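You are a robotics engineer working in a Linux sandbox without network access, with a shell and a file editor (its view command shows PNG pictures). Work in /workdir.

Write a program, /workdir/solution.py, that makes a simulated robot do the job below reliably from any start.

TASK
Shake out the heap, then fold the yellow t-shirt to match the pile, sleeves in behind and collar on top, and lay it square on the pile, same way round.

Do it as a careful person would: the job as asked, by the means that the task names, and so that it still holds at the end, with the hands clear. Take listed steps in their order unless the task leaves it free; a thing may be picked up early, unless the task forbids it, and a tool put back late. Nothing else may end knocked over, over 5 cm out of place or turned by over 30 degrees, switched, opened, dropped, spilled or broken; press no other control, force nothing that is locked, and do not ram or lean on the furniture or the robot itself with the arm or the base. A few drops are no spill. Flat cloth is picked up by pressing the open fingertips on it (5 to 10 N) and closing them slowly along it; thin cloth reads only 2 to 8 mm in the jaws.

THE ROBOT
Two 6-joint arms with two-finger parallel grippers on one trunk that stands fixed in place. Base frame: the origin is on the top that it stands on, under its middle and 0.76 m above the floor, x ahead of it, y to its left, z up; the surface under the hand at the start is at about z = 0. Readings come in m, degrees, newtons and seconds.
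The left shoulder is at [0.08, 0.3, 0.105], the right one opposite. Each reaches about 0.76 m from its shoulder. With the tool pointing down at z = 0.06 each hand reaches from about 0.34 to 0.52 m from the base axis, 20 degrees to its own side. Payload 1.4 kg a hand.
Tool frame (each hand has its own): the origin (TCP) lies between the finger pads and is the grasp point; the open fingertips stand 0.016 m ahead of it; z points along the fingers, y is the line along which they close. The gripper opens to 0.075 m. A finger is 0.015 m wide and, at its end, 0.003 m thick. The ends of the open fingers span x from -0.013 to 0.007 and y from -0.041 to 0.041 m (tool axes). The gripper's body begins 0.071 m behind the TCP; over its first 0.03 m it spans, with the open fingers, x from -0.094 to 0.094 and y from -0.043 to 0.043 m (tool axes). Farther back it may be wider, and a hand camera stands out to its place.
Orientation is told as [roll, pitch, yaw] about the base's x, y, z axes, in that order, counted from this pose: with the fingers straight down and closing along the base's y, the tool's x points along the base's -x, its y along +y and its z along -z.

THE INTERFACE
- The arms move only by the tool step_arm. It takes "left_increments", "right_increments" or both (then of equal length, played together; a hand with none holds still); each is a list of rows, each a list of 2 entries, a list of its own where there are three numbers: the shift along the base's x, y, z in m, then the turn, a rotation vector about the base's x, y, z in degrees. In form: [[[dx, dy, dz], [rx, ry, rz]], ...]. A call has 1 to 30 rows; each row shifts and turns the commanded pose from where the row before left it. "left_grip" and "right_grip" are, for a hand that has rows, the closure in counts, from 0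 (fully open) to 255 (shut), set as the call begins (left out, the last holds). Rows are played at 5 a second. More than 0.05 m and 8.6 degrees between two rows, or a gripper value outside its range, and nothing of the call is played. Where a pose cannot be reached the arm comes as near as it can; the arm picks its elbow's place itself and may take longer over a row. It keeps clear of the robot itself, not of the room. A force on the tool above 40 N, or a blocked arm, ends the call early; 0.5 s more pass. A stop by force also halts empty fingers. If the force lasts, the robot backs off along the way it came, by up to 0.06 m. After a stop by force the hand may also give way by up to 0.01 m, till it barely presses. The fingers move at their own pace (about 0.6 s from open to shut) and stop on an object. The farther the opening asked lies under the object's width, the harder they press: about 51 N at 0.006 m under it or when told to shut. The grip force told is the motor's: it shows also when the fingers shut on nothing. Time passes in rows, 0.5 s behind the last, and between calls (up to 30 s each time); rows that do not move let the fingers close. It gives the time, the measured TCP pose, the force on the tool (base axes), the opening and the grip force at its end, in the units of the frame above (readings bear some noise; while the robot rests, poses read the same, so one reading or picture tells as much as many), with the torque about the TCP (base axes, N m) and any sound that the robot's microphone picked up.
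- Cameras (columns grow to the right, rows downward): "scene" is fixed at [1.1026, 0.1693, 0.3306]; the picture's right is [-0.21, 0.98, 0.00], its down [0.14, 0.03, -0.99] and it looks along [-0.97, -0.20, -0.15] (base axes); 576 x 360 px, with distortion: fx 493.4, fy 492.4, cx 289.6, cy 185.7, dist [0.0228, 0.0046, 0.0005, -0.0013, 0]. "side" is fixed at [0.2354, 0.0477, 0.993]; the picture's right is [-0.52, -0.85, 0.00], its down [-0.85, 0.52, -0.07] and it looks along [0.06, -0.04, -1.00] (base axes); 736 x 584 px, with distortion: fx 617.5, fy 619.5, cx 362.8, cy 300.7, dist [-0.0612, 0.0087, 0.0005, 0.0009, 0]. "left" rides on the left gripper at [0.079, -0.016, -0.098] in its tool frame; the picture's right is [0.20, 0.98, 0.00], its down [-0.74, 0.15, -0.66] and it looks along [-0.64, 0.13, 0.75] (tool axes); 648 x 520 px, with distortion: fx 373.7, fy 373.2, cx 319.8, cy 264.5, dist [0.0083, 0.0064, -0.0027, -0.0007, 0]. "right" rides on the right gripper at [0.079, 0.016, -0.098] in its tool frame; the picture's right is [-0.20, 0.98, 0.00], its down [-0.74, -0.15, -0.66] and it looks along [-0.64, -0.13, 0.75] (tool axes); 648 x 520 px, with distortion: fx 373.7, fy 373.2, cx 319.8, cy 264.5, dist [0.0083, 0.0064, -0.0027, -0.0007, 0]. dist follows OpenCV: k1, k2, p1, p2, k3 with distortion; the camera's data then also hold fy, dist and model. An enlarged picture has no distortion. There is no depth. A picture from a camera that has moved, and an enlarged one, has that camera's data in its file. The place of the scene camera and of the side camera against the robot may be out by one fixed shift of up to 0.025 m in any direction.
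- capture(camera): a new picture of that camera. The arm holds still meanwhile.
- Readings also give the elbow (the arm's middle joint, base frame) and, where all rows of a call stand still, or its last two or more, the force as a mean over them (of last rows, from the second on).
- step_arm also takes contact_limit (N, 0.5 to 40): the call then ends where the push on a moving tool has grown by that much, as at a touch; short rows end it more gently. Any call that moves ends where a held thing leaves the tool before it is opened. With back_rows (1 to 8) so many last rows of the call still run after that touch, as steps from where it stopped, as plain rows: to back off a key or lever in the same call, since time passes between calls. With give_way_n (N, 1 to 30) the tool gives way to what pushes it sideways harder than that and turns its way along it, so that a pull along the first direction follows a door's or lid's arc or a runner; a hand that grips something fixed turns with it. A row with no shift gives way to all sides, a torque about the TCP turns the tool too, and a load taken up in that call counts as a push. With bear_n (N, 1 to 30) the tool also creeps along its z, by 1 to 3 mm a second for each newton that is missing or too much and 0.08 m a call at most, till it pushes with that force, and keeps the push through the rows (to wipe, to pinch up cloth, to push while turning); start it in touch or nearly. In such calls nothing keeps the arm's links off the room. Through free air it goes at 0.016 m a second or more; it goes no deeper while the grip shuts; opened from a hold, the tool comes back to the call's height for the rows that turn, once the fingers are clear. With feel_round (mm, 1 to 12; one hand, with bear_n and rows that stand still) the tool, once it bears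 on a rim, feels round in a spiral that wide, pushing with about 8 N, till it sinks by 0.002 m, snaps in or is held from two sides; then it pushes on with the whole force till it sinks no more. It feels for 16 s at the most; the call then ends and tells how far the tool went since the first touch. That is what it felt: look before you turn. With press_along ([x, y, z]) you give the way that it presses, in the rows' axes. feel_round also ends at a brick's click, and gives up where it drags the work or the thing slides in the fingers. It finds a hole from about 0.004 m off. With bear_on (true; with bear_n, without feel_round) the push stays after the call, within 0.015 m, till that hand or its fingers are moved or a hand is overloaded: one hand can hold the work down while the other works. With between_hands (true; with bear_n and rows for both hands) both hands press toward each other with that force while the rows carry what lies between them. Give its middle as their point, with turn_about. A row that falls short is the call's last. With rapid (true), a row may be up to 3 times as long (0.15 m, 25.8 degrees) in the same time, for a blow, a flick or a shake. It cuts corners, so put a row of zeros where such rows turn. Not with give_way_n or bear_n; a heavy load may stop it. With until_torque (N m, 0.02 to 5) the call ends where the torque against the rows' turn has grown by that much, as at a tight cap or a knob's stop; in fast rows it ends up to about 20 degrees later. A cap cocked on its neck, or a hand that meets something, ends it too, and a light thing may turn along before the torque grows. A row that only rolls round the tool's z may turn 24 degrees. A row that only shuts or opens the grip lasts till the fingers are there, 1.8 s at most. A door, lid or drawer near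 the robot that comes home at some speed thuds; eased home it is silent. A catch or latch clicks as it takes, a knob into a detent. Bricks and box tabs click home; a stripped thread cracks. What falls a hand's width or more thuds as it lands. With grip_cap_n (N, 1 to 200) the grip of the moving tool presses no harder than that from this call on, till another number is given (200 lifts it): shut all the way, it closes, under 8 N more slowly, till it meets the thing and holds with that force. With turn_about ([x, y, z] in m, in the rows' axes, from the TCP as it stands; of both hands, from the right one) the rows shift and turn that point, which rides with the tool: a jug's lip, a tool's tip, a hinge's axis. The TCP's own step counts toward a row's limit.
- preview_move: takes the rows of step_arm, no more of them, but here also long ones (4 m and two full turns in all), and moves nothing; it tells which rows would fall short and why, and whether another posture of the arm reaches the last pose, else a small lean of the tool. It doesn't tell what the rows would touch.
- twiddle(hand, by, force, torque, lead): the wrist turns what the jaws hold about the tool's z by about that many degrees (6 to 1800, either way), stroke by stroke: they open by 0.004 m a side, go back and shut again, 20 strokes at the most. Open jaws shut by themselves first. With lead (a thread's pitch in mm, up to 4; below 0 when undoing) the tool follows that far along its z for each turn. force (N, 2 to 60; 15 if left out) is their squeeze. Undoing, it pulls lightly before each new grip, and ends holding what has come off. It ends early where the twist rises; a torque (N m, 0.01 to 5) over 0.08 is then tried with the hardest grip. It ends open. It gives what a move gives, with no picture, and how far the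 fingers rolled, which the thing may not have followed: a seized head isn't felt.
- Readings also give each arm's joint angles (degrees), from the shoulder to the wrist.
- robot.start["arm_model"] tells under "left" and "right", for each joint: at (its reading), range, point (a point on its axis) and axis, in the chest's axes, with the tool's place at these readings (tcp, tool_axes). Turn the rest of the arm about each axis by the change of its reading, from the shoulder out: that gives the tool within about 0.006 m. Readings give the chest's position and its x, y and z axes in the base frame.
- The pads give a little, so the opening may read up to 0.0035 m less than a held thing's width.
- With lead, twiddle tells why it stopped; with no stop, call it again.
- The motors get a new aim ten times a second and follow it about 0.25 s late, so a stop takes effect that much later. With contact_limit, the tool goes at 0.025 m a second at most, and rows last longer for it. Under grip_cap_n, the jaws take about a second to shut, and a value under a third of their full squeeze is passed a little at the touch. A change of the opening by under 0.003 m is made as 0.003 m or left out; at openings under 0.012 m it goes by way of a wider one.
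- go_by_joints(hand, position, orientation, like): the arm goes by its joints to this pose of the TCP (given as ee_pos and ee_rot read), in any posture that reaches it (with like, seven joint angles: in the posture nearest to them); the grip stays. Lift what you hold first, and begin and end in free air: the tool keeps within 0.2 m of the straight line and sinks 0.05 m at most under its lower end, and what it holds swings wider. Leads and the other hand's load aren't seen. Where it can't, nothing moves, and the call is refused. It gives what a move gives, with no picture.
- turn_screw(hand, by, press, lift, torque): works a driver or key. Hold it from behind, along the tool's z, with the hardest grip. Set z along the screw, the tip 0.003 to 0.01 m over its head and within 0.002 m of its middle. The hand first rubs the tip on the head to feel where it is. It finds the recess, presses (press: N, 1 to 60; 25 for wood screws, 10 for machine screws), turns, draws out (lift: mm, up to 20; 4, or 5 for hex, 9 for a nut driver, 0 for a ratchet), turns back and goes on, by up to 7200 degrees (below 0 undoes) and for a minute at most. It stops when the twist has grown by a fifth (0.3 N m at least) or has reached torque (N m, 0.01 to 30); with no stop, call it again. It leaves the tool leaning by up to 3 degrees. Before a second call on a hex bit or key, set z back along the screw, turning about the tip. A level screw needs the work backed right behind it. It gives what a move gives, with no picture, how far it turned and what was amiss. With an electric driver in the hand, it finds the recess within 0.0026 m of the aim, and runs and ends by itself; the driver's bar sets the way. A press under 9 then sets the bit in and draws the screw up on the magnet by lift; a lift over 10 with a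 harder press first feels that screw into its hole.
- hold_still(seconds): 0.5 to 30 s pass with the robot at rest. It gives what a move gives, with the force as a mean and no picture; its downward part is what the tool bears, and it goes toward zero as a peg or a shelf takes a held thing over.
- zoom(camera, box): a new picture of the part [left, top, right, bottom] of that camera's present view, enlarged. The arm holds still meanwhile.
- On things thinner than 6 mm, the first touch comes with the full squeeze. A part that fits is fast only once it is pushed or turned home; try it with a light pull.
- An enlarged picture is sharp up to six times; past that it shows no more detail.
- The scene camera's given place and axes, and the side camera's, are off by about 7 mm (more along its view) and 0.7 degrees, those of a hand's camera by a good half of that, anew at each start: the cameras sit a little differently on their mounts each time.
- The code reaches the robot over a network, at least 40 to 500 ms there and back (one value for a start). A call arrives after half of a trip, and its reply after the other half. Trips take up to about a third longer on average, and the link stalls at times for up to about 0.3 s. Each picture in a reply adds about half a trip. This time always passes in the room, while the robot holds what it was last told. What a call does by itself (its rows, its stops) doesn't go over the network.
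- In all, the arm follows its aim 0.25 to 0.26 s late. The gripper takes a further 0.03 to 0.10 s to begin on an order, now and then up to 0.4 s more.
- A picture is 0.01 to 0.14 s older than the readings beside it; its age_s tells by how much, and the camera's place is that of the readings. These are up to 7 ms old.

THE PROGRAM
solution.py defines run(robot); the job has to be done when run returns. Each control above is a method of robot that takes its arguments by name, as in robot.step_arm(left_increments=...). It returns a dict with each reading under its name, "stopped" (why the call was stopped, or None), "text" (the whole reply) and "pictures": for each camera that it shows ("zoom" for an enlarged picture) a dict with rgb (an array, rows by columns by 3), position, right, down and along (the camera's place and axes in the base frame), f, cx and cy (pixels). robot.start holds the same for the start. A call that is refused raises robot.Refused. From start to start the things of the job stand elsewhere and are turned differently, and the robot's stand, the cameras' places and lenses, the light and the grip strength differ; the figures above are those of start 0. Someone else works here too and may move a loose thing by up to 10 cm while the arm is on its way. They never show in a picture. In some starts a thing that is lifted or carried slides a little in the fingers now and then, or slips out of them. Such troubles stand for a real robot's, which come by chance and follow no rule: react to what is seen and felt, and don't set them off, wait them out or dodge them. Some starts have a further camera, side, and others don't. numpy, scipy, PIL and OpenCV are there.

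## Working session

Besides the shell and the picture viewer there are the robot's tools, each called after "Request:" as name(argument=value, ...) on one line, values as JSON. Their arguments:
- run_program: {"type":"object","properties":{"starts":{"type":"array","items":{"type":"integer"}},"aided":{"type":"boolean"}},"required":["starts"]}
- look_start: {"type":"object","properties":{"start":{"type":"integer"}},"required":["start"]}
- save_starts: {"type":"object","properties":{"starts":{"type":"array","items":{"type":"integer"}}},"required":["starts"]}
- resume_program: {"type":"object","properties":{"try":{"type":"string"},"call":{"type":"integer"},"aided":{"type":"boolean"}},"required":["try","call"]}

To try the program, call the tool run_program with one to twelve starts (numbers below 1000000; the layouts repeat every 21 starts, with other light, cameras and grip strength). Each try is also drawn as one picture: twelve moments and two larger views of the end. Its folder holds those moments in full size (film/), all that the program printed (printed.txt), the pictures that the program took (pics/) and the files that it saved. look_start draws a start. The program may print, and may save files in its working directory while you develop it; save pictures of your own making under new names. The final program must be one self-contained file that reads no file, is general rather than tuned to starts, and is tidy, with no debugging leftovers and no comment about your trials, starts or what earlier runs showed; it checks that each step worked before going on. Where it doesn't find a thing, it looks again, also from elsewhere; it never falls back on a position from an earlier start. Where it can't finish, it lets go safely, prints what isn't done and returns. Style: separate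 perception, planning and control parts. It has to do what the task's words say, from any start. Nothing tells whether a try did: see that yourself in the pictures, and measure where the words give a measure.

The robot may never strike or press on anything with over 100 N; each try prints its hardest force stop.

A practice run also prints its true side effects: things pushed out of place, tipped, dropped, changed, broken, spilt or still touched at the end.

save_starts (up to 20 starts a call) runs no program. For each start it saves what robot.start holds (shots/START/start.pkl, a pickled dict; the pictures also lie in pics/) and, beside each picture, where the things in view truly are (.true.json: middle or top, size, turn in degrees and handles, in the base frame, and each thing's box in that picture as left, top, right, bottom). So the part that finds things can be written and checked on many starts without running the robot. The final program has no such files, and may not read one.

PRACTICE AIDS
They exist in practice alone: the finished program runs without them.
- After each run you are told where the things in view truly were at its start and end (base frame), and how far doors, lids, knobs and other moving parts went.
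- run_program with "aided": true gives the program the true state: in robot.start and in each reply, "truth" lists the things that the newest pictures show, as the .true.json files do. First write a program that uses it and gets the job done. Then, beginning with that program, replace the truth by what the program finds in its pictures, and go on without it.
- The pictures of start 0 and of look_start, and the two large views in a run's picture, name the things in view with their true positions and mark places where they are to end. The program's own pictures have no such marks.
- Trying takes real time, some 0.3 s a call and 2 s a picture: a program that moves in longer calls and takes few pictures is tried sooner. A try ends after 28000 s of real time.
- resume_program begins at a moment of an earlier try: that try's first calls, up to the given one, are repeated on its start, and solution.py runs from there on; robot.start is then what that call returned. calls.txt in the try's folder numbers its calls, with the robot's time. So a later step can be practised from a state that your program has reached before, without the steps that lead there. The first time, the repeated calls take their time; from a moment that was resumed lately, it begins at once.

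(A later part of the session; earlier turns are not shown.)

View /workdir/dev/out/m.png

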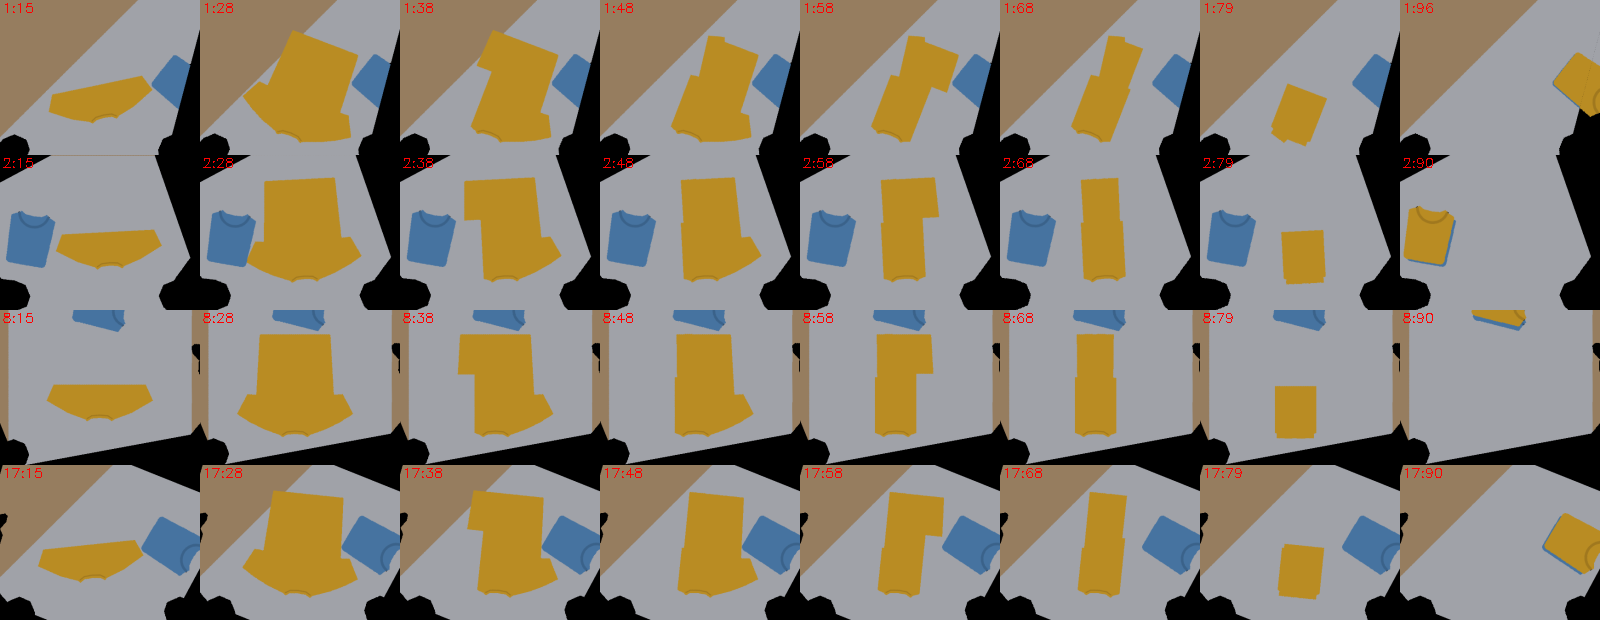

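```bash
cd /workdir/dev; ls; wc -l src/*; cat v.py; cat build.py
```

```text
base0.py
base1.py
base2.py
build.py
common.py
exp7.py
fake.py
fake2.py
fake3.py
fg.py
fit0.py
kin0.py
layouts.py
look0.py
maps.py
out
plib.py
src
stages.py
t1.py
t2.py
t3.py
t4.py
tr0.py
v.py
  189 src/a_geometry.py
  463 src/b_perception.py
  227 src/c_planning.py
  209 src/d_control.py
   91 src/e_job.py
   61 src/z_hooks.py
 1240 total
V={}
runs=[0.10,0.125,0.15]; halves=['hem2','collar2','hem1']
for i,s in enumerate([2,4,5,6,10,15,19,23,25,0,17,20]):
    V[s]=dict(SHOULDER_RUN=runs[i%3],HALF_FOLD=halves[(i+i//3)%3],MAX_T=200)
    if i%2: V[s].update(FOLD_OPENING=0.026,FOLD_INSET=0.012)
"""build.py [variants.py]: dev build with hooks; build.py final: clean build"""
import sys,glob,numpy as np
from common import load
src=''.join(open(f).read() for f in sorted(glob.glob('/workdir/dev/src/[a-e]_*.py')))
if sys.argv[1:]!=['final']:
    V={}
    if sys.argv[1:]:
        g={}; exec(open(sys.argv[1]).read(),g)
        for s,v in g['V'].items():
            st=load(s); V[str(st['left_ee_pos'])+str(st['right_ee_pos'])+str(np.round(st['pictures']['scene']['position'],4).tolist())]=v
        assert len(V)==len(g['V'])
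    src+=open('/workdir/dev/src/z_hooks.py').read()+'VARIANTS=%r\n'%V
open('/workdir/solution.py','w').write(src)
```

```bash
cd /workdir/dev; cat src/a_geometry.py
```

```text
"""Shake out a heaped t-shirt, fold it like those on the pile and lay it on the pile.

The parts, in order: geometry, the arms' model, perception, planning, control and the job.
Lengths are in metres and angles in degrees, in the base frame unless told otherwise.
"""
import itertools
import math
from collections import namedtuple

import cv2
import numpy as np
from scipy import ndimage, optimize
from scipy.spatial.transform import Rotation


# ======================================================================================
# Geometry
# ======================================================================================

def vec(*values):
    return np.array(values, float)


def unit(angle):
    return vec(math.cos(math.radians(angle)), math.sin(math.radians(angle)))


def angle_of(v):
    return math.degrees(math.atan2(v[1], v[0]))


def wrap(angle):
    return (angle + 180.0) % 360.0 - 180.0


def at(xy, z):
    return vec(xy[0], xy[1], z)


def norm(v):
    return np.linalg.norm(v, axis=-1)


def about(axis, angle):
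    """Rotation matrices about x, y or z (0, 1, 2), one for each angle."""
    a = np.radians(np.asarray(angle, float))
    i, j = (axis + 1) % 3, (axis + 2) % 3
    m = np.zeros(a.shape + (3, 3))
    m[..., axis, axis] = 1
    m[..., i, i] = m[..., j, j] = np.cos(a)
    m[..., j, i] = np.sin(a)
    m[..., i, j] = -np.sin(a)
    return m


def resample(points, step):
    """Evenly spaced points along a polyline."""
    points = np.asarray(points, float)
    run_length = np.r_[0, np.cumsum(norm(np.diff(points, axis=0)))]
    s = np.linspace(0, run_length[-1], max(2, int(run_length[-1] / step) + 1))
    return np.stack([np.interp(s, run_length, c) for c in points.T], -1)


class Frame:
    """A place and a direction on the table: u runs along the direction, t to its left."""

    def __init__(self, origin, angle):
        self.origin, self.angle = np.asarray(origin, float), float(angle)
        self.axes = np.stack([unit(angle), unit(angle + 90)])

    def world(self, ut):
        return self.origin + np.asarray(ut, float) @ self.axes

    def local(self, xy):
        return (np.asarray(xy, float) - self.origin) @ self.axes.T


# ======================================================================================
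# The arms' model
# ======================================================================================

HANDS = ("left", "right")
SIDE = {"left": 1, "right": -1}
BASE = {hand: vec(0.06, 0.3 * SIDE[hand]) for hand in HANDS}
POST = vec(-0.04, 0)
DOWN = np.diag([-1.0, 1.0, -1.0])
TIP = vec(-0.003, 0, 0.016)                 # the fingertips, from the TCP (tool axes)
CAMERA, CAMERA_SLANT = vec(0.082, 0, -0.114), 40     # from the fingertips; its lean toward them
WRIST_TO_TIP = vec(0.041, 0, 0.1823)
SHOULDER, UPPER_ARM, FOREARM, WRIST_LINK, ELBOW_BEND = (0.02, 0.105), 0.264, 0.2522, 0.074, 13.75
FULL_REACH = 0.71
JOINT_LIMITS = np.array([[-140, 140], [-80, 118], [24, 170], [-88, 88], [-88, 88], [-118, 118]])
LOOK_JOINTS = {"left": vec(34, -16, 92, 82, -53, -112), "right": vec(-34, -16, 92, 82, 53, 112)}

Pose = namedtuple("Pose", "tip rot")


def attitude(heading, tilt=0.0, roll=0.0):
    """The tool's axes. The fingers close across the heading; tilt leans them along it."""
    return about(2, heading) @ about(1, -np.asarray(tilt)) @ about(0, roll) @ DOWN


def bearing(hand, point):
    return angle_of(point[:2] - BASE[hand])


def joints_for(hand, tip, rot):
    """Joint angles for one pose or an array of them, and how far they are from their limits."""
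    wrist = tip - rot @ WRIST_TO_TIP
    dx, dy = wrist[..., 0] - BASE[hand][0], wrist[..., 1] - BASE[hand][1]
    swing, radius = np.degrees(np.arctan2(dy, dx)), np.hypot(dx, dy)
    local = about(2, -swing) @ rot
    yaw = np.degrees(np.arcsin(np.clip(local[..., 1, 2], -1, 1)))
    pitch = np.arctan2(-local[..., 2, 2], local[..., 0, 2])
    rest = about(2, -yaw) @ about(1, -np.degrees(pitch)) @ local
    roll = np.degrees(np.arctan2(rest[..., 2, 1], rest[..., 1, 1]))
    out = radius - WRIST_LINK * np.cos(pitch) - SHOULDER[0]
    up = wrist[..., 2] + WRIST_LINK * np.sin(pitch) - SHOULDER[1]
    cosine = (out ** 2 + up ** 2 - UPPER_ARM ** 2 - FOREARM ** 2) / (2 * UPPER_ARM * FOREARM)
    bend = np.arccos(np.clip(cosine, -1, 1))
    shoulder = np.degrees(np.arctan2(out, up)
                          - np.arctan2(FOREARM * np.sin(bend), UPPER_ARM + FOREARM * np.cos(bend)))
    elbow = np.degrees(bend) + ELBOW_BEND
    q = np.stack([swing, shoulder, elbow, np.degrees(pitch) + 90 - shoulder - elbow, yaw, roll], -1)
    margin = np.minimum(q - JOINT_LIMITS[:, 0], JOINT_LIMITS[:, 1] - q).min(-1)
    margin = np.where(cosine > 1, -15 - 50 * (cosine - 1), margin)
    return q, np.where(radius < 0.07, -99.0, margin)


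def skeleton(hand, q):
    """The pose at these joint angles, and the shoulder, the elbow and the wrist's two joints."""
    swing, shoulder, elbow, flex, yaw, roll = q
    pitch = flex - 90 + shoulder + elbow
    chain = np.cumsum([SHOULDER, UPPER_ARM * unit(90 - shoulder),
                       FOREARM * unit(90 - shoulder - elbow + ELBOW_BEND),
                       WRIST_LINK * unit(-pitch)], axis=0)
    points = np.array([at(BASE[hand] + out * unit(swing), up) for out, up in chain])
    rot = about(2, swing) @ about(1, pitch) @ about(2, yaw) @ about(0, roll) @ about(1, 90)
    return Pose(points[-1] + rot @ WRIST_TO_TIP, rot), points


def strain(hand, tip, rot, floor=0.0):
    """Zero for a pose that is well in reach, with the gripper's body clear of the arm's own foot,
    of the post between the arms and of what lies under it; else how far the pose is from that."""
    camera = tip + rot @ CAMERA
    body = tip + rot @ vec(-0.02, 0, -0.12)
    lowest = tip[..., 2] - 0.087 * rot[..., 2, 2] - 0.094 * np.abs(rot[..., 2, 0]) - 0.043 * np.abs(rot[..., 2, 1])
    intrusion = np.maximum.reduce([0.125 - norm(camera[..., :2] - BASE[hand]),
                                   0.16 - norm(body[..., :2] - BASE[hand]),
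                                   0.085 - norm(camera[..., :2] - POST),
                                   0.13 - norm(body[..., :2] - POST),
                                   floor + 0.004 - lowest])
    return np.maximum(4 - joints_for(hand, tip, rot)[1], 0) + 300 * np.maximum(intrusion, 0)


def leant(hand, tip, rot):
    """The pose, with the tool leant toward or away from the arm's foot by as little as it needs."""
    if joints_for(hand, tip, rot)[1] >= 4:
        return Pose(tip, rot)
    b = bearing(hand, tip)
    leans = np.arange(-40, 141.0)
    rots = about(2, b) @ about(1, -leans) @ about(2, -b) @ rot
    return Pose(tip, rots[(np.minimum(joints_for(hand, tip, rots)[1], 4) - 0.01 * np.abs(leans)).argmax()])


def highest(hand, place, wished):
    """The wished height, or as much of it as the arm reaches over that place."""
    out = norm(place - BASE[hand]) - SHOULDER[0]
    return min(wished, SHOULDER[1] + math.sqrt(max(FULL_REACH ** 2 - (out + 0.02) ** 2, 0.0)))


def finger_bodies(pose, opening):
    """Points whose convex hulls hold the two fingers and the front of the gripper."""
    sections = ((0.0185, (-0.013, 0.009), 0.005), (-0.05, (-0.022, 0.019), 0.021), (-0.07, (-0.025, 0.021), 0.024))
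    parts = [[(x, side * (opening / 2 + y), z) for z, xs, wide in sections for x in xs for y in (-0.002, wide)]
             for side in (1, -1)]
    parts.append([(x, y, z) for x in (-0.02, 0.024) for y in (-0.047, 0.047) for z in (-0.069, -0.085)])
    return [pose.tip + (np.array(part) - TIP) @ pose.rot.T for part in parts]


def arm_bodies(hand, pose):
    """Points whose convex hulls hold an arm's links, its gripper and its camera."""
    shoulder, elbow, flex, wrist = skeleton(hand, joints_for(hand, *pose)[0])[1]
    palm, camera = (pose.tip + pose.rot @ p for p in (vec(0, 0, -0.1), CAMERA))
    ball = np.array([d for d in np.ndindex(3, 3, 3) if d != (1, 1, 1)]) - 1.0
    ball /= norm(ball)[:, None]
    links = ((shoulder, elbow, 0.06), (elbow, flex, 0.06), (flex, wrist, 0.06), (wrist, palm, 0.065),
             (palm, camera, 0.03))
    return [np.vstack([start + radius * ball, end + radius * ball]) for start, end, radius in links]
```

```bash
cd /workdir/dev; cat src/b_perception.py
```

```text
# ======================================================================================
# Perception
# ======================================================================================

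CELL = 0.002                                # the maps' grid; rows run along x, columns along y
MAP_ORIGIN, MAP_SHAPE = vec(-0.1, -0.7), (540, 700)
CLOTH_Z = 0.004

# Half the shirt's outline: u from the collar's tips toward the hem, t from the middle.
TOP_EDGE = [(0.015, 0), (0.012, 0.035), (0.0, 0.054), (0.010, 0.064), (0.037, 0.137)]
SLEEVE = [(0.037, 0.137), (0.066, 0.195), (0.102, 0.252), (0.188, 0.207), (0.185, 0.168)]
BODY = [(0.185, 0.168), (0.45, 0.153), (0.45, 0)]
SHIRT_LENGTH = 0.45
FOLDED = TOP_EDGE[:4] + [(0.022, 0.093), (0.213, 0.083), (0.222, 0.074), (0.223, 0)]
FOLDED_LENGTH, PILE_TOP = 0.223, 0.042

COLLAR_SHOWS, FRONT_SHOWS = 2.5, 0.04

UNSEEN, OTHER, TABLE, SHIRT, PILE_BLUE, PILE_GREEN = range(6)


def mirrored(half):
    """Both halves of an outline that begins or ends on the middle line."""
    half = np.array(half, float)
    return np.vstack([half[::-1] * (1, -1), half])


SHIRT_OUTLINE = resample(mirrored(TOP_EDGE + SLEEVE[1:] + BODY[1:]), 0.006)
FOLDED_OUTLINE = resample(mirrored(FOLDED), 0.006)


def cell_of(xy):
    return (np.asarray(xy) - MAP_ORIGIN) / CELL


def place_of(cells):
    return np.asarray(cells) * CELL + MAP_ORIGIN


MAP_PLACES = place_of(np.moveaxis(np.indices(MAP_SHAPE), 0, -1)).astype(np.float32)


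def sample(grid, xy):
    """A map's values at these places."""
    cells = np.moveaxis(cell_of(xy), -1, 0)
    return ndimage.map_coordinates(grid, cells, order=1, mode="nearest", output=np.float32)


def disc(radius):
    return cv2.getStructuringElement(cv2.MORPH_ELLIPSE, (2 * radius + 1,) * 2)


def grown(mask, radius):
    return cv2.dilate(mask.astype(np.uint8), disc(radius)) > 0


def opened(mask, radius):
    return cv2.morphologyEx(mask.astype(np.uint8), cv2.MORPH_OPEN, disc(radius)) > 0


def closed(mask, radius):
    return cv2.morphologyEx(mask.astype(np.uint8), cv2.MORPH_CLOSE, disc(radius)) > 0


def depth_in(mask):
    """The distance from a mask's border in cells: positive inside, negative outside."""
    inside = cv2.distanceTransform(mask.astype(np.uint8), cv2.DIST_L2, 5)
    outside = cv2.distanceTransform((~mask).astype(np.uint8), cv2.DIST_L2, 5)
    return np.clip(np.where(mask, inside - 0.5, 0.5 - outside), -1e3, 1e3)


def border_of(mask):
    """The outer border of a mask's largest patch, as (row, column), in order."""
    contours = cv2.findContours(mask.astype(np.uint8), cv2.RETR_EXTERNAL, cv2.CHAIN_APPROX_NONE)[0]
    return max(contours, key=cv2.contourArea)[:, 0, ::-1].astype(float)


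def classify(rgb):
    """What each pixel shows, by its colour against the grey of the table."""
    log = np.log(cv2.GaussianBlur(rgb, (0, 0), 0.7).astype(np.float32) + 6)
    red, yellow, light = log[..., 0] - log[..., 1], log[..., 1] - log[..., 2], log[..., 1]
    grey = (np.abs(red) < 0.15) & (yellow > -0.22) & (yellow < 0.12) & (light > math.log(95))
    if grey.mean() > 0.03:
        red, yellow = red - np.median(red[grey]), yellow - np.median(yellow[grey])
    labels = np.full(light.shape, OTHER, np.uint8)
    labels[(np.abs(red) < 0.09) & (red + yellow < 0.13) & (yellow > -0.14)] = TABLE
    labels[(red < -0.2) & (yellow < -0.1)] = PILE_BLUE
    labels[(red < -0.17) & (yellow > 0.05)] = PILE_GREEN
    labels[(yellow > 0.58) & (red > 0.02) & (red < 0.5) & (yellow > 1.9 * red)] = SHIRT
    return labels


class View:
    """One picture, with the geometry that lays it on the table."""

    def __init__(self, name, picture, bodies=(), shift=(0, 0)):
        self.name, self.rgb = name, picture["rgb"]
        self.position = np.asarray(picture["position"], float)
        self.axes = np.array([picture[k] for k in ("right", "down", "along")], float)
        self.focal = vec(picture["f"], picture.get("fy") or picture["f"])
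        self.centre = vec(picture["cx"], picture["cy"])
        dist = picture.get("dist")
        self.dist = np.zeros(5) if dist is None else np.asarray(dist, float)
        self.labels = classify(self.rgb)
        for body in bodies:
            self._hide(body)
        self.position = self.position + at(shift, 0)

    def _hide(self, body):
        """Marks what a part of the robot may cover as unseen, unless it is plainly cloth."""
        body = body[(body - self.position) @ self.axes[2] > 0.02]
        if len(body) > 2:
            cover = np.zeros(self.labels.shape, np.uint8)
            cv2.fillConvexPoly(cover, cv2.convexHull(self.pixels(body).astype(np.int32)), 1)
            self.labels[(cover > 0) & (self.labels < SHIRT)] = UNSEEN

    def camera(self, change=None):
        """The camera's place and axes after a small turn (degrees) and shift."""
        if change is None:
            return self.position, self.axes
        turn = Rotation.from_rotvec(change[:3], degrees=True).as_matrix()
        return self.position + change[3:], self.axes @ turn.T

    def pixels(self, points, change=None):
        position, axes = self.camera(change)
        d = (points - position) @ axes.T
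        depth = np.maximum(d[..., 2], 1e-3)
        x, y = np.clip(d[..., 0] / depth, -3, 3), np.clip(d[..., 1] / depth, -3, 3)
        k1, k2, p1, p2, _ = self.dist
        r2 = x * x + y * y
        scale = 1 + k1 * r2 + k2 * r2 * r2
        return np.stack([x * scale + 2 * p1 * x * y + p2 * (r2 + 2 * x * x),
                         y * scale + 2 * p2 * x * y + p1 * (r2 + 2 * y * y)], -1) * self.focal + self.centre

    def rays(self, pixels):
        matrix = np.array([[self.focal[0], 0, self.centre[0]], [0, self.focal[1], self.centre[1]], [0, 0, 1]])
        flat = cv2.undistortPoints(np.asarray(pixels, float).reshape(-1, 1, 2), matrix, self.dist)[:, 0]
        return np.c_[flat, np.ones(len(flat))]

    def ground(self, rays, z, change=None):
        position, axes = self.camera(change)
        d = rays @ axes
        return position + d * ((z - position[2]) / np.minimum(d[:, 2], -0.05))[:, None]

    def laid(self, image, z, smooth=False):
        """An image of this picture's size, laid on the map at this height."""
        step = 10
        coarse = place_of(np.moveaxis(np.indices(np.array(MAP_SHAPE) // step), 0, -1) * step + (step - 1) / 2)
        uv = self.pixels(np.dstack([coarse, np.full(coarse.shape[:2], z)])).astype(np.float32)
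        uv = cv2.resize(uv, MAP_SHAPE[::-1], interpolation=cv2.INTER_LINEAR)
        return cv2.remap(image, uv[..., 0], uv[..., 1], cv2.INTER_LINEAR if smooth else cv2.INTER_NEAREST)

    def steepness(self):
        """For each cell of the map, the sine of the angle under which the camera sees it."""
        return self.position[2] / np.hypot(norm(MAP_PLACES - self.position[:2]), self.position[2])


def patch_near(mask, place, least_area):
    """The patch of a mask that lies nearest to a place, or None."""
    count, index, stats, centres = cv2.connectedComponentsWithStats(opened(mask, 1).astype(np.uint8))
    large = [k for k in range(1, count) if stats[k, cv2.CC_STAT_AREA] * CELL ** 2 >= least_area]
    if not large:
        return None
    return index == min(large, key=lambda k: norm(place_of(centres[k, ::-1]) - place))


def shirt_in(labels, place):
    """The shirt's silhouette on a map of labels: the yellow patch near the place, holes filled."""
    patch = patch_near(closed(labels == SHIRT, 2), place, 0.006)
    if patch is None or norm(MAP_PLACES[patch].mean(0) - place) > 0.42:
        return None
    return ndimage.binary_fill_holes(patch)


def align(views, place):
    """Corrects the hand cameras' poses so that all views agree on the shirt's outline."""
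    marks = []
    for view in views:
        labels = view.laid(view.labels, CLOTH_Z)
        shirt = shirt_in(labels, place)
        if shirt is None:
            continue
        known = ~grown(labels == UNSEEN, 3)
        border = border_of(shirt).astype(int)
        border = border[known[tuple(border.T)]][::4]
        if len(border) > 15:
            rays = view.rays(view.pixels(np.c_[place_of(border), np.full(len(border), CLOTH_Z)]))
            marks.append((view, rays, depth_in(shirt) * CELL, known.astype(np.float32)))
    loose = [view for view, *_ in marks if view.name in HANDS]
    if len(marks) < 2:
        return
    spread = vec(2.5, 2.5, 2.5, 0.006, 0.006, 0.006)

    def misfit(x, scale):
        change = {view: x[6 * k:6 * k + 6] * spread for k, view in enumerate(loose)}
        terms = [x]
        for view, rays, _, _ in marks:
            points = view.ground(rays, CLOTH_Z, change.get(view))
            for other, _, depth, known in marks:
                if other is not view:
                    position, axes = other.camera(change.get(other))
                    seen_at = other.ground((points - position) @ axes.T, CLOTH_Z)[:, :2]
                    gap = (sample(depth, seen_at) - CELL / 2) / scale
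                    terms.append(np.arctan(gap) * sample(known, seen_at))
        return np.concatenate(terms)

    x = np.zeros(6 * len(loose))
    for scale in (0.02, 0.005):
        x = optimize.least_squares(misfit, x + 1e-3, args=(scale,), max_nfev=10,
                                   jac=lambda x, scale: slopes(misfit, x, scale)).x
    for k, view in enumerate(loose):
        view.position, view.axes = view.camera(x[6 * k:6 * k + 6] * spread)


def slopes(function, x, *args):
    here = function(x, *args)
    return np.stack([(function(x + 0.02 * e, *args) - here) / 0.02 for e in np.eye(len(x))], -1)


class Scene:
    """The views of one moment, merged into a map of the table."""

    def __init__(self, views, place):
        self.views = views
        self.labels, self.light = self.merged(CLOTH_Z)
        self.shirt = shirt_in(self.labels, place)
        if self.shirt is not None:
            self.depth = depth_in(self.shirt) * CELL
            self.points = MAP_PLACES[self.shirt].astype(float)
            self.centre, self.area = self.points.mean(0), len(self.points) * CELL ** 2
            self.border = place_of(border_of(self.shirt))
            self.seen = sample(grown(self.labels == UNSEEN, 3), self.border) < 0.5

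    def merged(self, z):
        """Labels and brightness at this height, each cell from the view that sees it best."""
        labels, light = np.zeros(MAP_SHAPE, np.uint8), np.zeros(MAP_SHAPE, np.float32)
        best = np.zeros(MAP_SHAPE)
        for view in self.views:
            own = view.laid(view.labels, z)
            merit = np.where(own == UNSEEN, 0, view.steepness() + (view.name == "side"))
            better = merit > best
            labels[better], best[better] = own[better], merit[better]
            light[better] = view.laid(view.rgb.mean(2).astype(np.float32), z, smooth=True)[better]
        return labels, light

    def whole(self):
        return self.shirt is not None and self.seen.mean() > 0.985


def smooth_border(scene):
    """The silhouette's border in even steps of one cell."""
    border = ndimage.gaussian_filter1d(scene.border, 1.0, axis=0, mode="wrap")
    return resample(np.vstack([border, border[:1]]), CELL)[:-1]


Corner = namedtuple("Corner", "merit place inward edges")


def corners_of(scene, reach=0.028):
    """The silhouette's sharp corners, best first: (merit, place, inward direction, its two edges)."""
    border, n = smooth_border(scene), int(reach / CELL)
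    back, ahead = np.roll(border, n, 0) - border, np.roll(border, -n, 0) - border
    cosine = (back * ahead).sum(1) / (norm(back) * norm(ahead) + 1e-9)
    crooked = np.zeros(len(border))
    for sign, chord in ((1, back), (-1, ahead)):
        for k in range(3, n - 1, 2):
            d = np.roll(border, sign * k, 0) - border
            off = np.abs(d[:, 0] * chord[:, 1] - d[:, 1] * chord[:, 0]) / (norm(chord) + 1e-9)
            crooked = np.maximum(crooked, off)
    convex = sample(scene.depth, border + (back + ahead) / 3) > 0
    seen = sample(grown(scene.labels == UNSEEN, 4), border) < 0.5
    merit = np.minimum(cosine, 0.05) - 90 * crooked + 6 * norm(border - scene.centre)
    peaks = (cosine == ndimage.maximum_filter1d(cosine, n, mode="wrap")) & (cosine > -0.7) & convex & seen
    found = []
    for i in np.flatnonzero(peaks):
        edges = back[i] / norm(back[i]), ahead[i] / norm(ahead[i])
        found.append(Corner(merit[i], border[i], angle_of(edges[0] + edges[1]), [angle_of(e) for e in edges]))
    return sorted(found, key=lambda corner: -corner.merit)


def fitted(scene, outline, frame, scale=0.006):
    """The frame near this one in which an outline lies best on the silhouette's border."""
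    def gaps(x):
        moved = Frame(frame.origin + x[:2] * 0.01, frame.angle + x[2] * 3)
        return np.arctan(sample(scene.depth, moved.world(outline)) / scale)

    x = optimize.least_squares(gaps, np.zeros(3), jac=lambda x: slopes(gaps, x), max_nfev=20).x
    return Frame(frame.origin + x[:2] * 0.01, frame.angle + x[2] * 3)


Collar = namedtuple("Collar", "frame merit front")


def find_collar(scene):
    """The stretch of the silhouette's border that is most like the collar: a hollow arc between
    two tips, with a seam behind it."""
    border, shade = smooth_border(scene), shade_of(scene.light, scene.shirt)
    way = np.roll(border, -2, 0) - np.roll(border, 2, 0)
    inward = way[:, ::-1] * (1, -1) / (norm(way)[:, None] + 1e-9)
    inward *= np.sign(np.mean(sample(scene.depth, border + 0.006 * inward)))
    middle = (np.roll(border, 6, 0) + np.roll(border, -6, 0)) / 2
    pointed = np.clip(((middle - border) * inward).sum(1) / 0.005, 0, 1)
    seams = np.array([sample(shade, border + d * inward) for d in np.arange(0.009, 0.0165, 0.0015)])
    best = (-math.inf, None)
    for length in range(44, 64, 2):
        index = (np.arange(len(border))[:, None] + np.arange(length + 1)) % len(border)
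        arcs = border[index] - border[index[:, :1]]
        width = norm(arcs[:, -1])[:, None] + 1e-9
        along = arcs[:, -1] / width
        across = along[:, ::-1] * (1, -1)
        across *= np.sign((across * inward[index[:, length // 2]]).sum(1))[:, None]
        bow = 1 - (2 * np.einsum("npi,ni->np", arcs, along) / width - 1) ** 2
        offset = np.einsum("npi,ni->np", arcs, across)
        hollow = (offset * bow).sum(1) / ((bow * bow).sum(1) + 1e-9)
        rough = (offset - hollow[:, None] * bow).std(1)
        seam = np.percentile(seams[:, index[:, 7:-7]], 35, axis=2).max(0)
        merit = (np.clip(seam / 0.03, -1, 1.3) + np.minimum(hollow / 0.01, 1) - np.maximum(hollow - 0.022, 0) / 0.01
                 + 0.6 * (pointed[index[:, 0]] + pointed[index[:, -1]]) - rough / 0.003)
        i = merit.argmax()
        if merit[i] > best[0]:
            best = (merit[i], Frame(border[index[i, [0, -1]]].mean(0), angle_of(across[i])))
    merit, frame = best
    return Collar(frame, merit, neckline_strength(shade, frame))


Folded = namedtuple("Folded", "frame seen misfit sure")


def find_folded(mask, hidden, light):
    """A folded shirt's frame, the share of its outline that is seen, the misfit there, and
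    whether its neckline bears the direction out."""
    depth, known = depth_in(mask) * CELL, (~grown(hidden, 3)).astype(np.float32)
    middle = vec(FOLDED_LENGTH / 2, 0)

    def frame_at(x):
        return Frame(Frame(x[:2] * 0.01, x[2] * 3).world(-middle), x[2] * 3)

    def gaps(x):
        outline = frame_at(x).world(FOLDED_OUTLINE)
        seen = sample(known, outline)
        return np.r_[np.arctan(sample(depth, outline) / 0.008) * seen, 0.6 * (1 - seen)]

    shade, fits = shade_of(light, mask), []
    for angle in range(0, 360, 30):
        fit = optimize.least_squares(gaps, vec(*MAP_PLACES[mask].mean(0) * 100, angle / 3),
                                     jac=lambda x: slopes(gaps, x), max_nfev=15)
        fits.append((fit.cost, frame_at(fit.x)))
    fits = [(cost, frame, neckline_strength(shade, frame)) for cost, frame in sorted(fits, key=lambda f: f[0])[:6]]
    _, frame, neckline = min(fits, key=lambda fit: fit[0] - 500 * min(fit[2], 0.04))
    outline = frame.world(FOLDED_OUTLINE)
    seen = sample(known, outline) > 0.5
    misfit = np.abs(sample(depth, outline[seen])).mean() if seen.any() else math.inf
    return Folded(frame, seen.mean(), misfit, neckline > 0.025)


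def find_pile(scene):
    """The pile's top shirt, or None."""
    labels, light = scene.merged(PILE_TOP - 0.004)
    top = patch_near(closed(labels == PILE_BLUE, 2), vec(0.35, 0), 0.012)
    if top is None:
        return None
    return find_folded(ndimage.binary_fill_holes(top), (labels == UNSEEN) | (labels == SHIRT), light)


def shade_of(light, mask):
    """How much darker each cell of a garment is than the cloth around it."""
    inner = (~grown(~mask, 2)).astype(np.float32)
    log = np.log(light + 5)
    near, far = (cv2.GaussianBlur(log * inner, (0, 0), s) / (cv2.GaussianBlur(inner, (0, 0), s) + 1e-4)
                 for s in (0.8, 4))
    return (far - near) * inner


def neckline_strength(shade, frame):
    """How plainly the deep front neckline shows below the collar's tips at this frame."""
    a = np.radians(np.linspace(-62, 62, 30))
    depth, width, aside = (g[..., None] for g in np.meshgrid(
        np.arange(0.048, 0.076, 0.002), (0.056, 0.062, 0.068), np.arange(-0.008, 0.009, 0.004)))
    arcs = np.stack([depth * np.cos(a), width * np.sin(a) + aside], -1)
    return float(np.median(sample(shade, frame.world(arcs)), -1).max())


def border_place(scene, start, way, length):
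    """The place that far along the silhouette's border from a start, and the inward direction there."""
    border = smooth_border(scene)
    i = norm(border - start).argmin()
    sense = 1 if (border[(i + 8) % len(border)] - border[i - 8]) @ way > 0 else -1
    i += sense * round(length / CELL)
    behind, here, ahead = (border[(i + k) % len(border)] for k in (-8, 0, 8))
    return here, max((angle_of(ahead - behind) + turn for turn in (90, -90)),
                     key=lambda a: sample(scene.depth, here + 0.01 * unit(a)[None])[0])


def filling(outline, step=0.01):
    """Points that fill an outline evenly."""
    outline = np.asarray(outline, np.float32)
    grid = np.stack(np.meshgrid(*(np.arange(lo + step / 2, hi, step)
                                  for lo, hi in zip(outline.min(0), outline.max(0)))), -1).reshape(-1, 2)
    return grid[[cv2.pointPolygonTest(outline, tuple(map(float, p)), False) > 0 for p in grid]]


SHIRT_FILLING = filling(SHIRT_OUTLINE)
Flat = namedtuple("Flat", "frame body sleeves stray")


def find_flat(scene, collar):
    """How well the silhouette is that of the shirt spread out: its frame, the shares of the body and
    of the two sleeves that are there, and the area outside the pattern."""
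    u, t = SHIRT_OUTLINE[:, 0], np.abs(SHIRT_OUTLINE[:, 1])
    outline = np.vstack([SHIRT_OUTLINE[u > 0.22]] + 4 * [SHIRT_OUTLINE[(u < 0.03) & (t < 0.07)]])
    toward_hem = angle_of(scene.centre - collar.frame.origin)
    frame = fitted(scene, outline, Frame(collar.frame.origin, toward_hem), 0.01)
    there = sample(scene.depth, frame.world(SHIRT_FILLING)) > -0.004
    u, t = SHIRT_FILLING.T
    sleeves = [there[(u < 0.19) & (side * t > 0.165)].mean() for side in (1, -1)]
    body = there[np.abs(t) < 0.15].mean()
    return Flat(frame, body, sleeves, max(0.0, scene.area - there.sum() * 0.01 ** 2))


def offset_seen(depth, view, label, place, z):
    """How far a close view shows a patch near a place from where a map has it, and the misfit left."""
    half, search, band = 40, 25, 0.008
    labels = view.laid(view.labels, z)
    near = np.clip(depth_in(closed(labels == label, 2)) * CELL, -band, band)
    weight = ~grown(labels == UNSEEN, 4) * np.exp(-0.5 * (norm(MAP_PLACES - place) / 0.04) ** 2)
    row, column = np.round(cell_of(place)).astype(int)

    def window(grid, size):
        return cv2.getRectSubPix(grid.astype(np.float32), (2 * size + 1,) * 2, (float(column), float(row)))

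    weight = window(weight, half)
    cost = cv2.matchTemplate(window(np.clip(depth, -band, band), half + search), window(near, half),
                             cv2.TM_SQDIFF, mask=np.sqrt(weight)) / (weight.sum() + 1e-6)
    offsets = (search - np.moveaxis(np.indices(cost.shape), 0, -1)) * CELL
    best = np.unravel_index((cost + 0.003 * norm(offsets) ** 2).argmin(), cost.shape)
    return offsets[best], math.sqrt(max(cost[best], 0))


class Room:
    """What is known of the table: where its top ends and where the pile and other things stand."""

    def __init__(self):
        self.labels = np.zeros(MAP_SHAPE, np.uint8)
        self.edge = self.pile = None

    def learn(self, scene):
        fresh = scene.labels != UNSEEN
        if scene.shirt is not None:
            fresh &= ~grown(scene.shirt, 4)
        self.labels[fresh] = scene.labels[fresh]
        beyond = opened(closed((self.labels == OTHER) | (self.labels == SHIRT), 2), 10)
        self.edge = -depth_in(beyond) * CELL
        self.pile = -depth_in(opened(closed(self.labels >= PILE_BLUE, 3), 5)) * CELL

    def pile_place(self):
        return MAP_PLACES[self.pile < 0].mean(0) if (self.pile < 0).any() else None

    def hazard(self, places):
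        """How bad it is for cloth to lie at these places."""
        return (np.clip((0.015 - sample(self.edge, places)) / 0.03, 0, 4)
                + 1.5 * np.clip((0.015 - sample(self.pile, places)) / 0.03, 0, 2))
```

```bash
cd /workdir/dev; cat src/c_planning.py
```

```text
# ======================================================================================
# Planning
# ======================================================================================
# A waypoint is (x, y, z, heading, tilt, roll) of the fingertips.

# One pinch with one or both hands and what follows it. grips: a waypoint for each hand; legs: lists
# of waypoints for each hand, with a shake between two legs; rides: the legs belong to the cloth, and
# are shifted along if it is found a little off.
Move = namedtuple("Move", "grips opening legs step rides")

EASING = np.stack(np.meshgrid(np.arange(-36, 37, 12), np.arange(-42, 103, 6), np.arange(-90, 91, 6)), -1).reshape(-1, 3)

SHOULDER_RUN, SHOULDER_SLACK = 0.1, 0.015
FOLD_OPENING, FOLD_INSET = 0.034, 0.016
FOLD_LINE = ((0.0, 0.223, 0.45), (0.092, 0.085, 0.078))
HALF_FOLD = "hem2"


def way(xy, z, heading, tilt=0.0, roll=0.0):
    return vec(xy[0], xy[1], z, heading, tilt, roll)


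def pose_of(waypoint):
    return Pose(waypoint[:3], attitude(*waypoint[3:]))


def raised(waypoint, by):
    return waypoint + vec(0, 0, by, 0, 0, 0)


def eased(hand, waypoint, costs, floor=0.0):
    """The waypoint with heading, tilt and roll changed as cheaply as the arm allows, and that cost."""
    cost = 25 * strain(hand, waypoint[:3], attitude(*(waypoint[3:] + EASING).T), floor) + np.abs(EASING) @ costs
    return waypoint + np.r_[0, 0, 0, EASING[cost.argmin()]], cost.min()


def level_grip(hand, place, headings, slack=0, z=0.0):
    """The waypoint that sets both fingertips on a place with about one of these headings, and its cost."""
    turn, tilt, heading = np.meshgrid(np.arange(-slack, slack + 1, 5), np.arange(-40, 41, 2), headings)
    b = bearing(hand, place)
    heading = b + wrap(heading + turn - b)
    rot = attitude(heading, tilt)
    cost = (np.abs(tilt) + 1.2 * np.abs(turn) + 0.1 * np.abs(heading - b)
            + 25 * sum(strain(hand, at(place, z + up), rot) for up in (0, 0.03)))
    best = np.unravel_index(cost.argmin(), cost.shape)
    return way(place, z, heading[best], tilt[best]), cost[best]


def drawn_back(hand, pose, up):
    """The pose raised, and moved away from the arm's foot if it is close to it."""
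    out = min(up, 0.1) * np.clip((0.26 - norm(pose.tip[:2] - BASE[hand])) / 0.1, 0, 1)
    return leant(hand, pose.tip + at(out * unit(bearing(hand, pose.tip)), up), pose.rot)


def strain_along(hand, waypoints):
    return sum(strain(hand, *leant(hand, *pose_of(waypoint))) for waypoint in waypoints)


def viewpoint(hand, target):
    """A pose from which the hand's camera looks as steeply as it can at a point, between the fingers."""
    heading, spin, slant = (g.ravel() for g in np.meshgrid(np.arange(0, 360, 10), np.arange(-180, 180, 15), np.arange(0, 51, 5)))
    rots = about(2, heading) @ about(1, -slant) @ about(2, spin) @ attitude(0, -CAMERA_SLANT)
    sight = rots @ about(1, -CAMERA_SLANT) @ vec(0, 0, 1)
    tips = target - 0.43 * sight - rots @ CAMERA
    q = joints_for(hand, tips, rots)[0]
    cost = (slant + 25 * strain(hand, tips, rots, 0.2) + 0.05 * np.abs(q - LOOK_JOINTS[hand]).sum(1)
            + 1000 * np.maximum(0.22 - tips[:, 2], 0))
    return Pose(tips[cost.argmin()], rots[cost.argmin()]), cost.min()


def heading_for(hand, place, heading):
    """The same heading, counted so that the wrist reaches it without passing its stop."""
    return bearing(hand, place) + wrap(heading - bearing(hand, place))


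def roomiest(room, footprint, wished, handled):
    """The frame near the wished one in which a footprint lies best on the free table, with the
    places that the hands must get at (hand, u, t) neither too near their arms nor too far."""
    best = (math.inf, wished)
    shifts = np.stack(np.meshgrid(np.arange(-0.06, 0.061, 0.01), np.arange(-0.16, 0.161, 0.01)), -1).reshape(-1, 2)
    for turn in range(-30, 31, 3):
        frame = Frame(wished.origin, wished.angle + turn)
        cost = 10 * room.hazard(frame.world(footprint) + shifts[:, None]).mean(1)
        cost += (turn / 45) ** 2 + ((shifts / (0.08, 0.2)) ** 2).sum(1)
        for hand, *place in handled:
            places = frame.world(place) + shifts
            reach = norm(places - BASE[hand])
            cost += (np.maximum(0.2 - reach, 0) / 0.02) ** 2 + (np.maximum(reach - 0.56, 0) / 0.06) ** 2
            cost += (np.maximum(0.18 - norm(places - POST), 0) / 0.02) ** 2
        if cost.min() < best[0]:
            best = (cost.min(), Frame(frame.origin + shifts[cost.argmin()], frame.angle))
    return best[1]


def plan_draw(scene, room, skip):
    """Lifts the shirt by a corner and draws it out across the table, which bares its shoulders."""
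    strip = filling([(0, -0.06), (0.1, -0.08), (0.47, -0.08), (0.47, 0.09), (0.1, 0.09), (0, 0.03)], 0.02)
    lay = roomiest(room, strip, Frame((0.32, -0.235), 90), [("right", 0.1, 0.06), ("left", 0.37, 0.06)])
    moves = []
    for corner in corners_of(scene):
        along, across = sorted(corner.edges, key=lambda e: abs(wrap(e - angle_of(scene.centre - corner.place))))
        place = corner.place + 0.015 * unit(along) + 0.022 * unit(across)
        if sample(room.edge, [place])[0] < 0.02 or sample(room.pile, [place])[0] < 0.035:
            continue
        for hand, turn in (("right", 0), ("left", 180)):
            grip, cost = level_grip(hand, place, [along + turn], 40)
            middle, top, end = lay.world([(0.3, 0), (0.46, 0), (0, 0)])
            heading = heading_for(hand, end, lay.angle + turn)
            leg = [raised(grip, 0.06), way((place + middle) / 2, 0.3, (grip[3] + heading) / 2),
                   way(middle, highest(hand, middle, 0.55), heading), way(top, highest(hand, top, 0.5), heading),
                   way(lay.world((0.05, 0)), 0.07, heading), way(end, 0.015, heading)]
            moves.append((corner.merit - cost / 150 - 0.2 * (hand == "left"), corner,
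                          Move({hand: grip}, 0.04, [{hand: leg}], 0.049, False)))
    moves.sort(key=lambda m: -m[0])
    corners = list(dict.fromkeys(id(m[1]) for m in moves))
    return next((m[2] for m in moves if id(m[1]) == corners[skip % len(corners)]), None)


def plan_shake(scene, collar, room):
    """Lifts the shirt by both shoulders, shakes it out and lays it down flat, its back up."""
    places = []
    for side in (1, -1):
        tip = collar.frame.world((0, side * 0.05))
        edge, inward = border_place(scene, tip, side * collar.frame.axes[1], SHOULDER_RUN)
        places.append(edge + 0.016 * unit(inward))
    places.sort(key=lambda place: -place[1])
    half = (norm(places[0] - places[1]) - SHOULDER_SLACK) / 2
    depth = collar.frame.local(places)[:, 0].mean()
    across = angle_of(places[0] - places[1]) - 90
    hem_away = (abs(wrap(collar.frame.angle - across)) < 90) != (collar.front > FRONT_SHOWS)
    sense = 1 if hem_away else -1
    handled = [(hand, u, sense * SIDE[hand] * t) for hand in HANDS for u, t in ((depth, half), (0.43, 0.14))]
    lay = roomiest(room, SHIRT_FILLING[::3], Frame((0.16, 0), 0) if hem_away else Frame((0.6, 0), 180), handled)
    heading = wrap(lay.angle + (0 if hem_away else 180))
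    aloft = min(np.arange(0.15, 0.36, 0.01), key=lambda u: abs(
        min(norm(lay.world((u, sense * SIDE[hand] * half)) - BASE[hand]) for hand in HANDS) - 0.37))
    grips, lift, down = {}, {}, {}
    for hand, place in zip(HANDS, places):
        grips[hand], cost = level_grip(hand, place, [across], 40)
        if cost > 250:
            return None
        t = sense * SIDE[hand] * half
        lift[hand] = [raised(grips[hand], 0.06), way(lay.world((aloft - 0.04 * sense, t)), 0.25, heading, 35),
                      way(lay.world((aloft, t)), 0.48, heading, 84)]
        down[hand] = [way(lay.world((0.45 if hem_away else 0.3, t)), 0.43, heading, 78)]
        down[hand] += [eased(hand, way(lay.world((u, t)), z, heading, 22 * sense), vec(3, 1, 2))[0]
                       for u, z in ((depth + 0.09, 0.06), (depth, 0.012))]
    return Move(grips, 0.04, [lift, down], 0.047, False)


def arc(start, end, height, count=7):
    """Waypoints from one to another over half an ellipse."""
    a = np.linspace(0, math.pi, count + 1)[1:, None]
    return list(start + (end - start) * (1 - np.cos(a)) / 2 + vec(0, 0, height, 0, 0, 0) * np.sin(a))


def fold_line(u):
    return np.interp(u, *FOLD_LINE)


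def plan_flap(scene, frame, room, side, part):
    """Folds a part of one side in over the fold line: the sleeve, the hem's corner, or whatever
    stands out farthest. None if that part stands out no more."""
    local = frame.local(scene.points)
    u, over = local[:, 0], side * local[:, 1] - fold_line(local[:, 0])
    free = (sample(room.edge, scene.points) > 0.012) & (sample(scene.depth, scene.points) > FOLD_INSET - 0.002)
    merit = {"sleeve": over - 0.2 * u - (u > 0.24), "hem": over + 0.6 * u - (u < 0.3), "rest": over}[part]
    i = np.where(free, merit, -9).argmax()
    stands_out = over[i] + FOLD_INSET
    if stands_out < (0.016 if part == "rest" else 0.025):
        return None
    radius = stands_out - FOLD_INSET - FOLD_OPENING / 2
    target = frame.world((u[i], side * (fold_line(u[i]) - max(radius, 0) + 0.004)))
    options = []
    for hand, turn in itertools.product(HANDS, (0, 180)):
        grip, cost = level_grip(hand, scene.points[i], [frame.angle + turn], 30)
        end = way(target, 0.016 if part == "sleeve" else 0.012, *grip[3:])
        cost += 40 * max(0, norm(target - BASE[hand]) - 0.45) + 50 * norm(scene.points[i] - BASE[hand])
        leg = arc(grip, end, max(0.8 * radius, 0.03))
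        options.append((cost + 5 * strain_along(hand, leg), Move({hand: grip}, FOLD_OPENING, [{hand: leg}], 0.025, True)))
    return min(options, key=lambda option: option[0])[1]


def plan_halving(scene, frame):
    """Folds the strip in half."""
    local = frame.local(scene.points)
    length = np.percentile(local[np.abs(local[:, 1]) < 0.06, 0], 99.7)
    grips, legs = {}, {}
    if HALF_FOLD == "hem1":
        start, end = frame.world([(length - 0.018, 0), (2 * FOLDED_LENGTH - length + 0.04, 0)])
        options = [(hand, *level_grip(hand, start, [frame.angle + 90, frame.angle - 90], 70)) for hand in HANDS]
        hand, grip, _ = min(options, key=lambda option: option[2])
        grips[hand], legs[hand] = grip, arc(grip, way(end, 0.028, grip[3]), 0.15, 9)
    else:
        for hand in HANDS:
            t = 0.073 * SIDE[hand] * (1 if abs(wrap(frame.angle)) < 90 else -1)
            heading = wrap(2 * frame.angle) / 2
            if HALF_FOLD == "hem2":
                start, end = frame.world([(length - 0.016, t), (2 * FOLDED_LENGTH - length + 0.035, t)])
                turns = 0, 45 * SIDE[hand]
            else:
                start, end = frame.world([(0.035, t), (2 * FOLDED_LENGTH - 0.05, t)])
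                turns = 45 * SIDE[hand], 0
            grips[hand] = level_grip(hand, start, [heading + turns[0]], 10)[0]
            legs[hand] = arc(grips[hand], way(end, 0.026, heading + turns[1]), 0.15, 9)
    return Move(grips, FOLD_OPENING, [legs], 0.03, True)


def plan_stacking(crease, toward_collar, face_up, pile):
    """Takes the folded shirt by the middle of its crease and lays it on the pile, collar end first."""
    hanging = toward_collar + (0 if face_up else 180)
    place = crease + 0.014 * unit(toward_collar)
    options = []
    for hand in HANDS:
        for turn in (90, -90):
            grip, cost = level_grip(hand, place, [hanging + turn], 10)
            heading = heading_for(hand, pile.world((0.12, 0)), pile.angle + 180 + turn)
            over = place + 0.17 * unit(toward_collar)
            leg = [raised(grip, 0.04), way(place + 0.06 * unit(toward_collar), 0.14, grip[3]), way(over, 0.25, grip[3]),
                   way((over + pile.origin) / 2, 0.3, (grip[3] + heading) / 2)]
            leg += [way(pile.world((u, 0)), PILE_TOP + z, heading)
                    for u, z in ((-0.025, 0.245), (-0.015, 0.2), (0.17, 0.06), (FOLDED_LENGTH - 0.008, 0.02))]
            leg, costs = zip(*(eased(hand, w, vec(4, 2, 1.2)) for w in leg))
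            options.append((cost + np.mean(costs), Move({hand: grip}, 0.055, [{hand: list(leg)}], 0.03, False)))
    return min(options, key=lambda option: option[0])[1]
```

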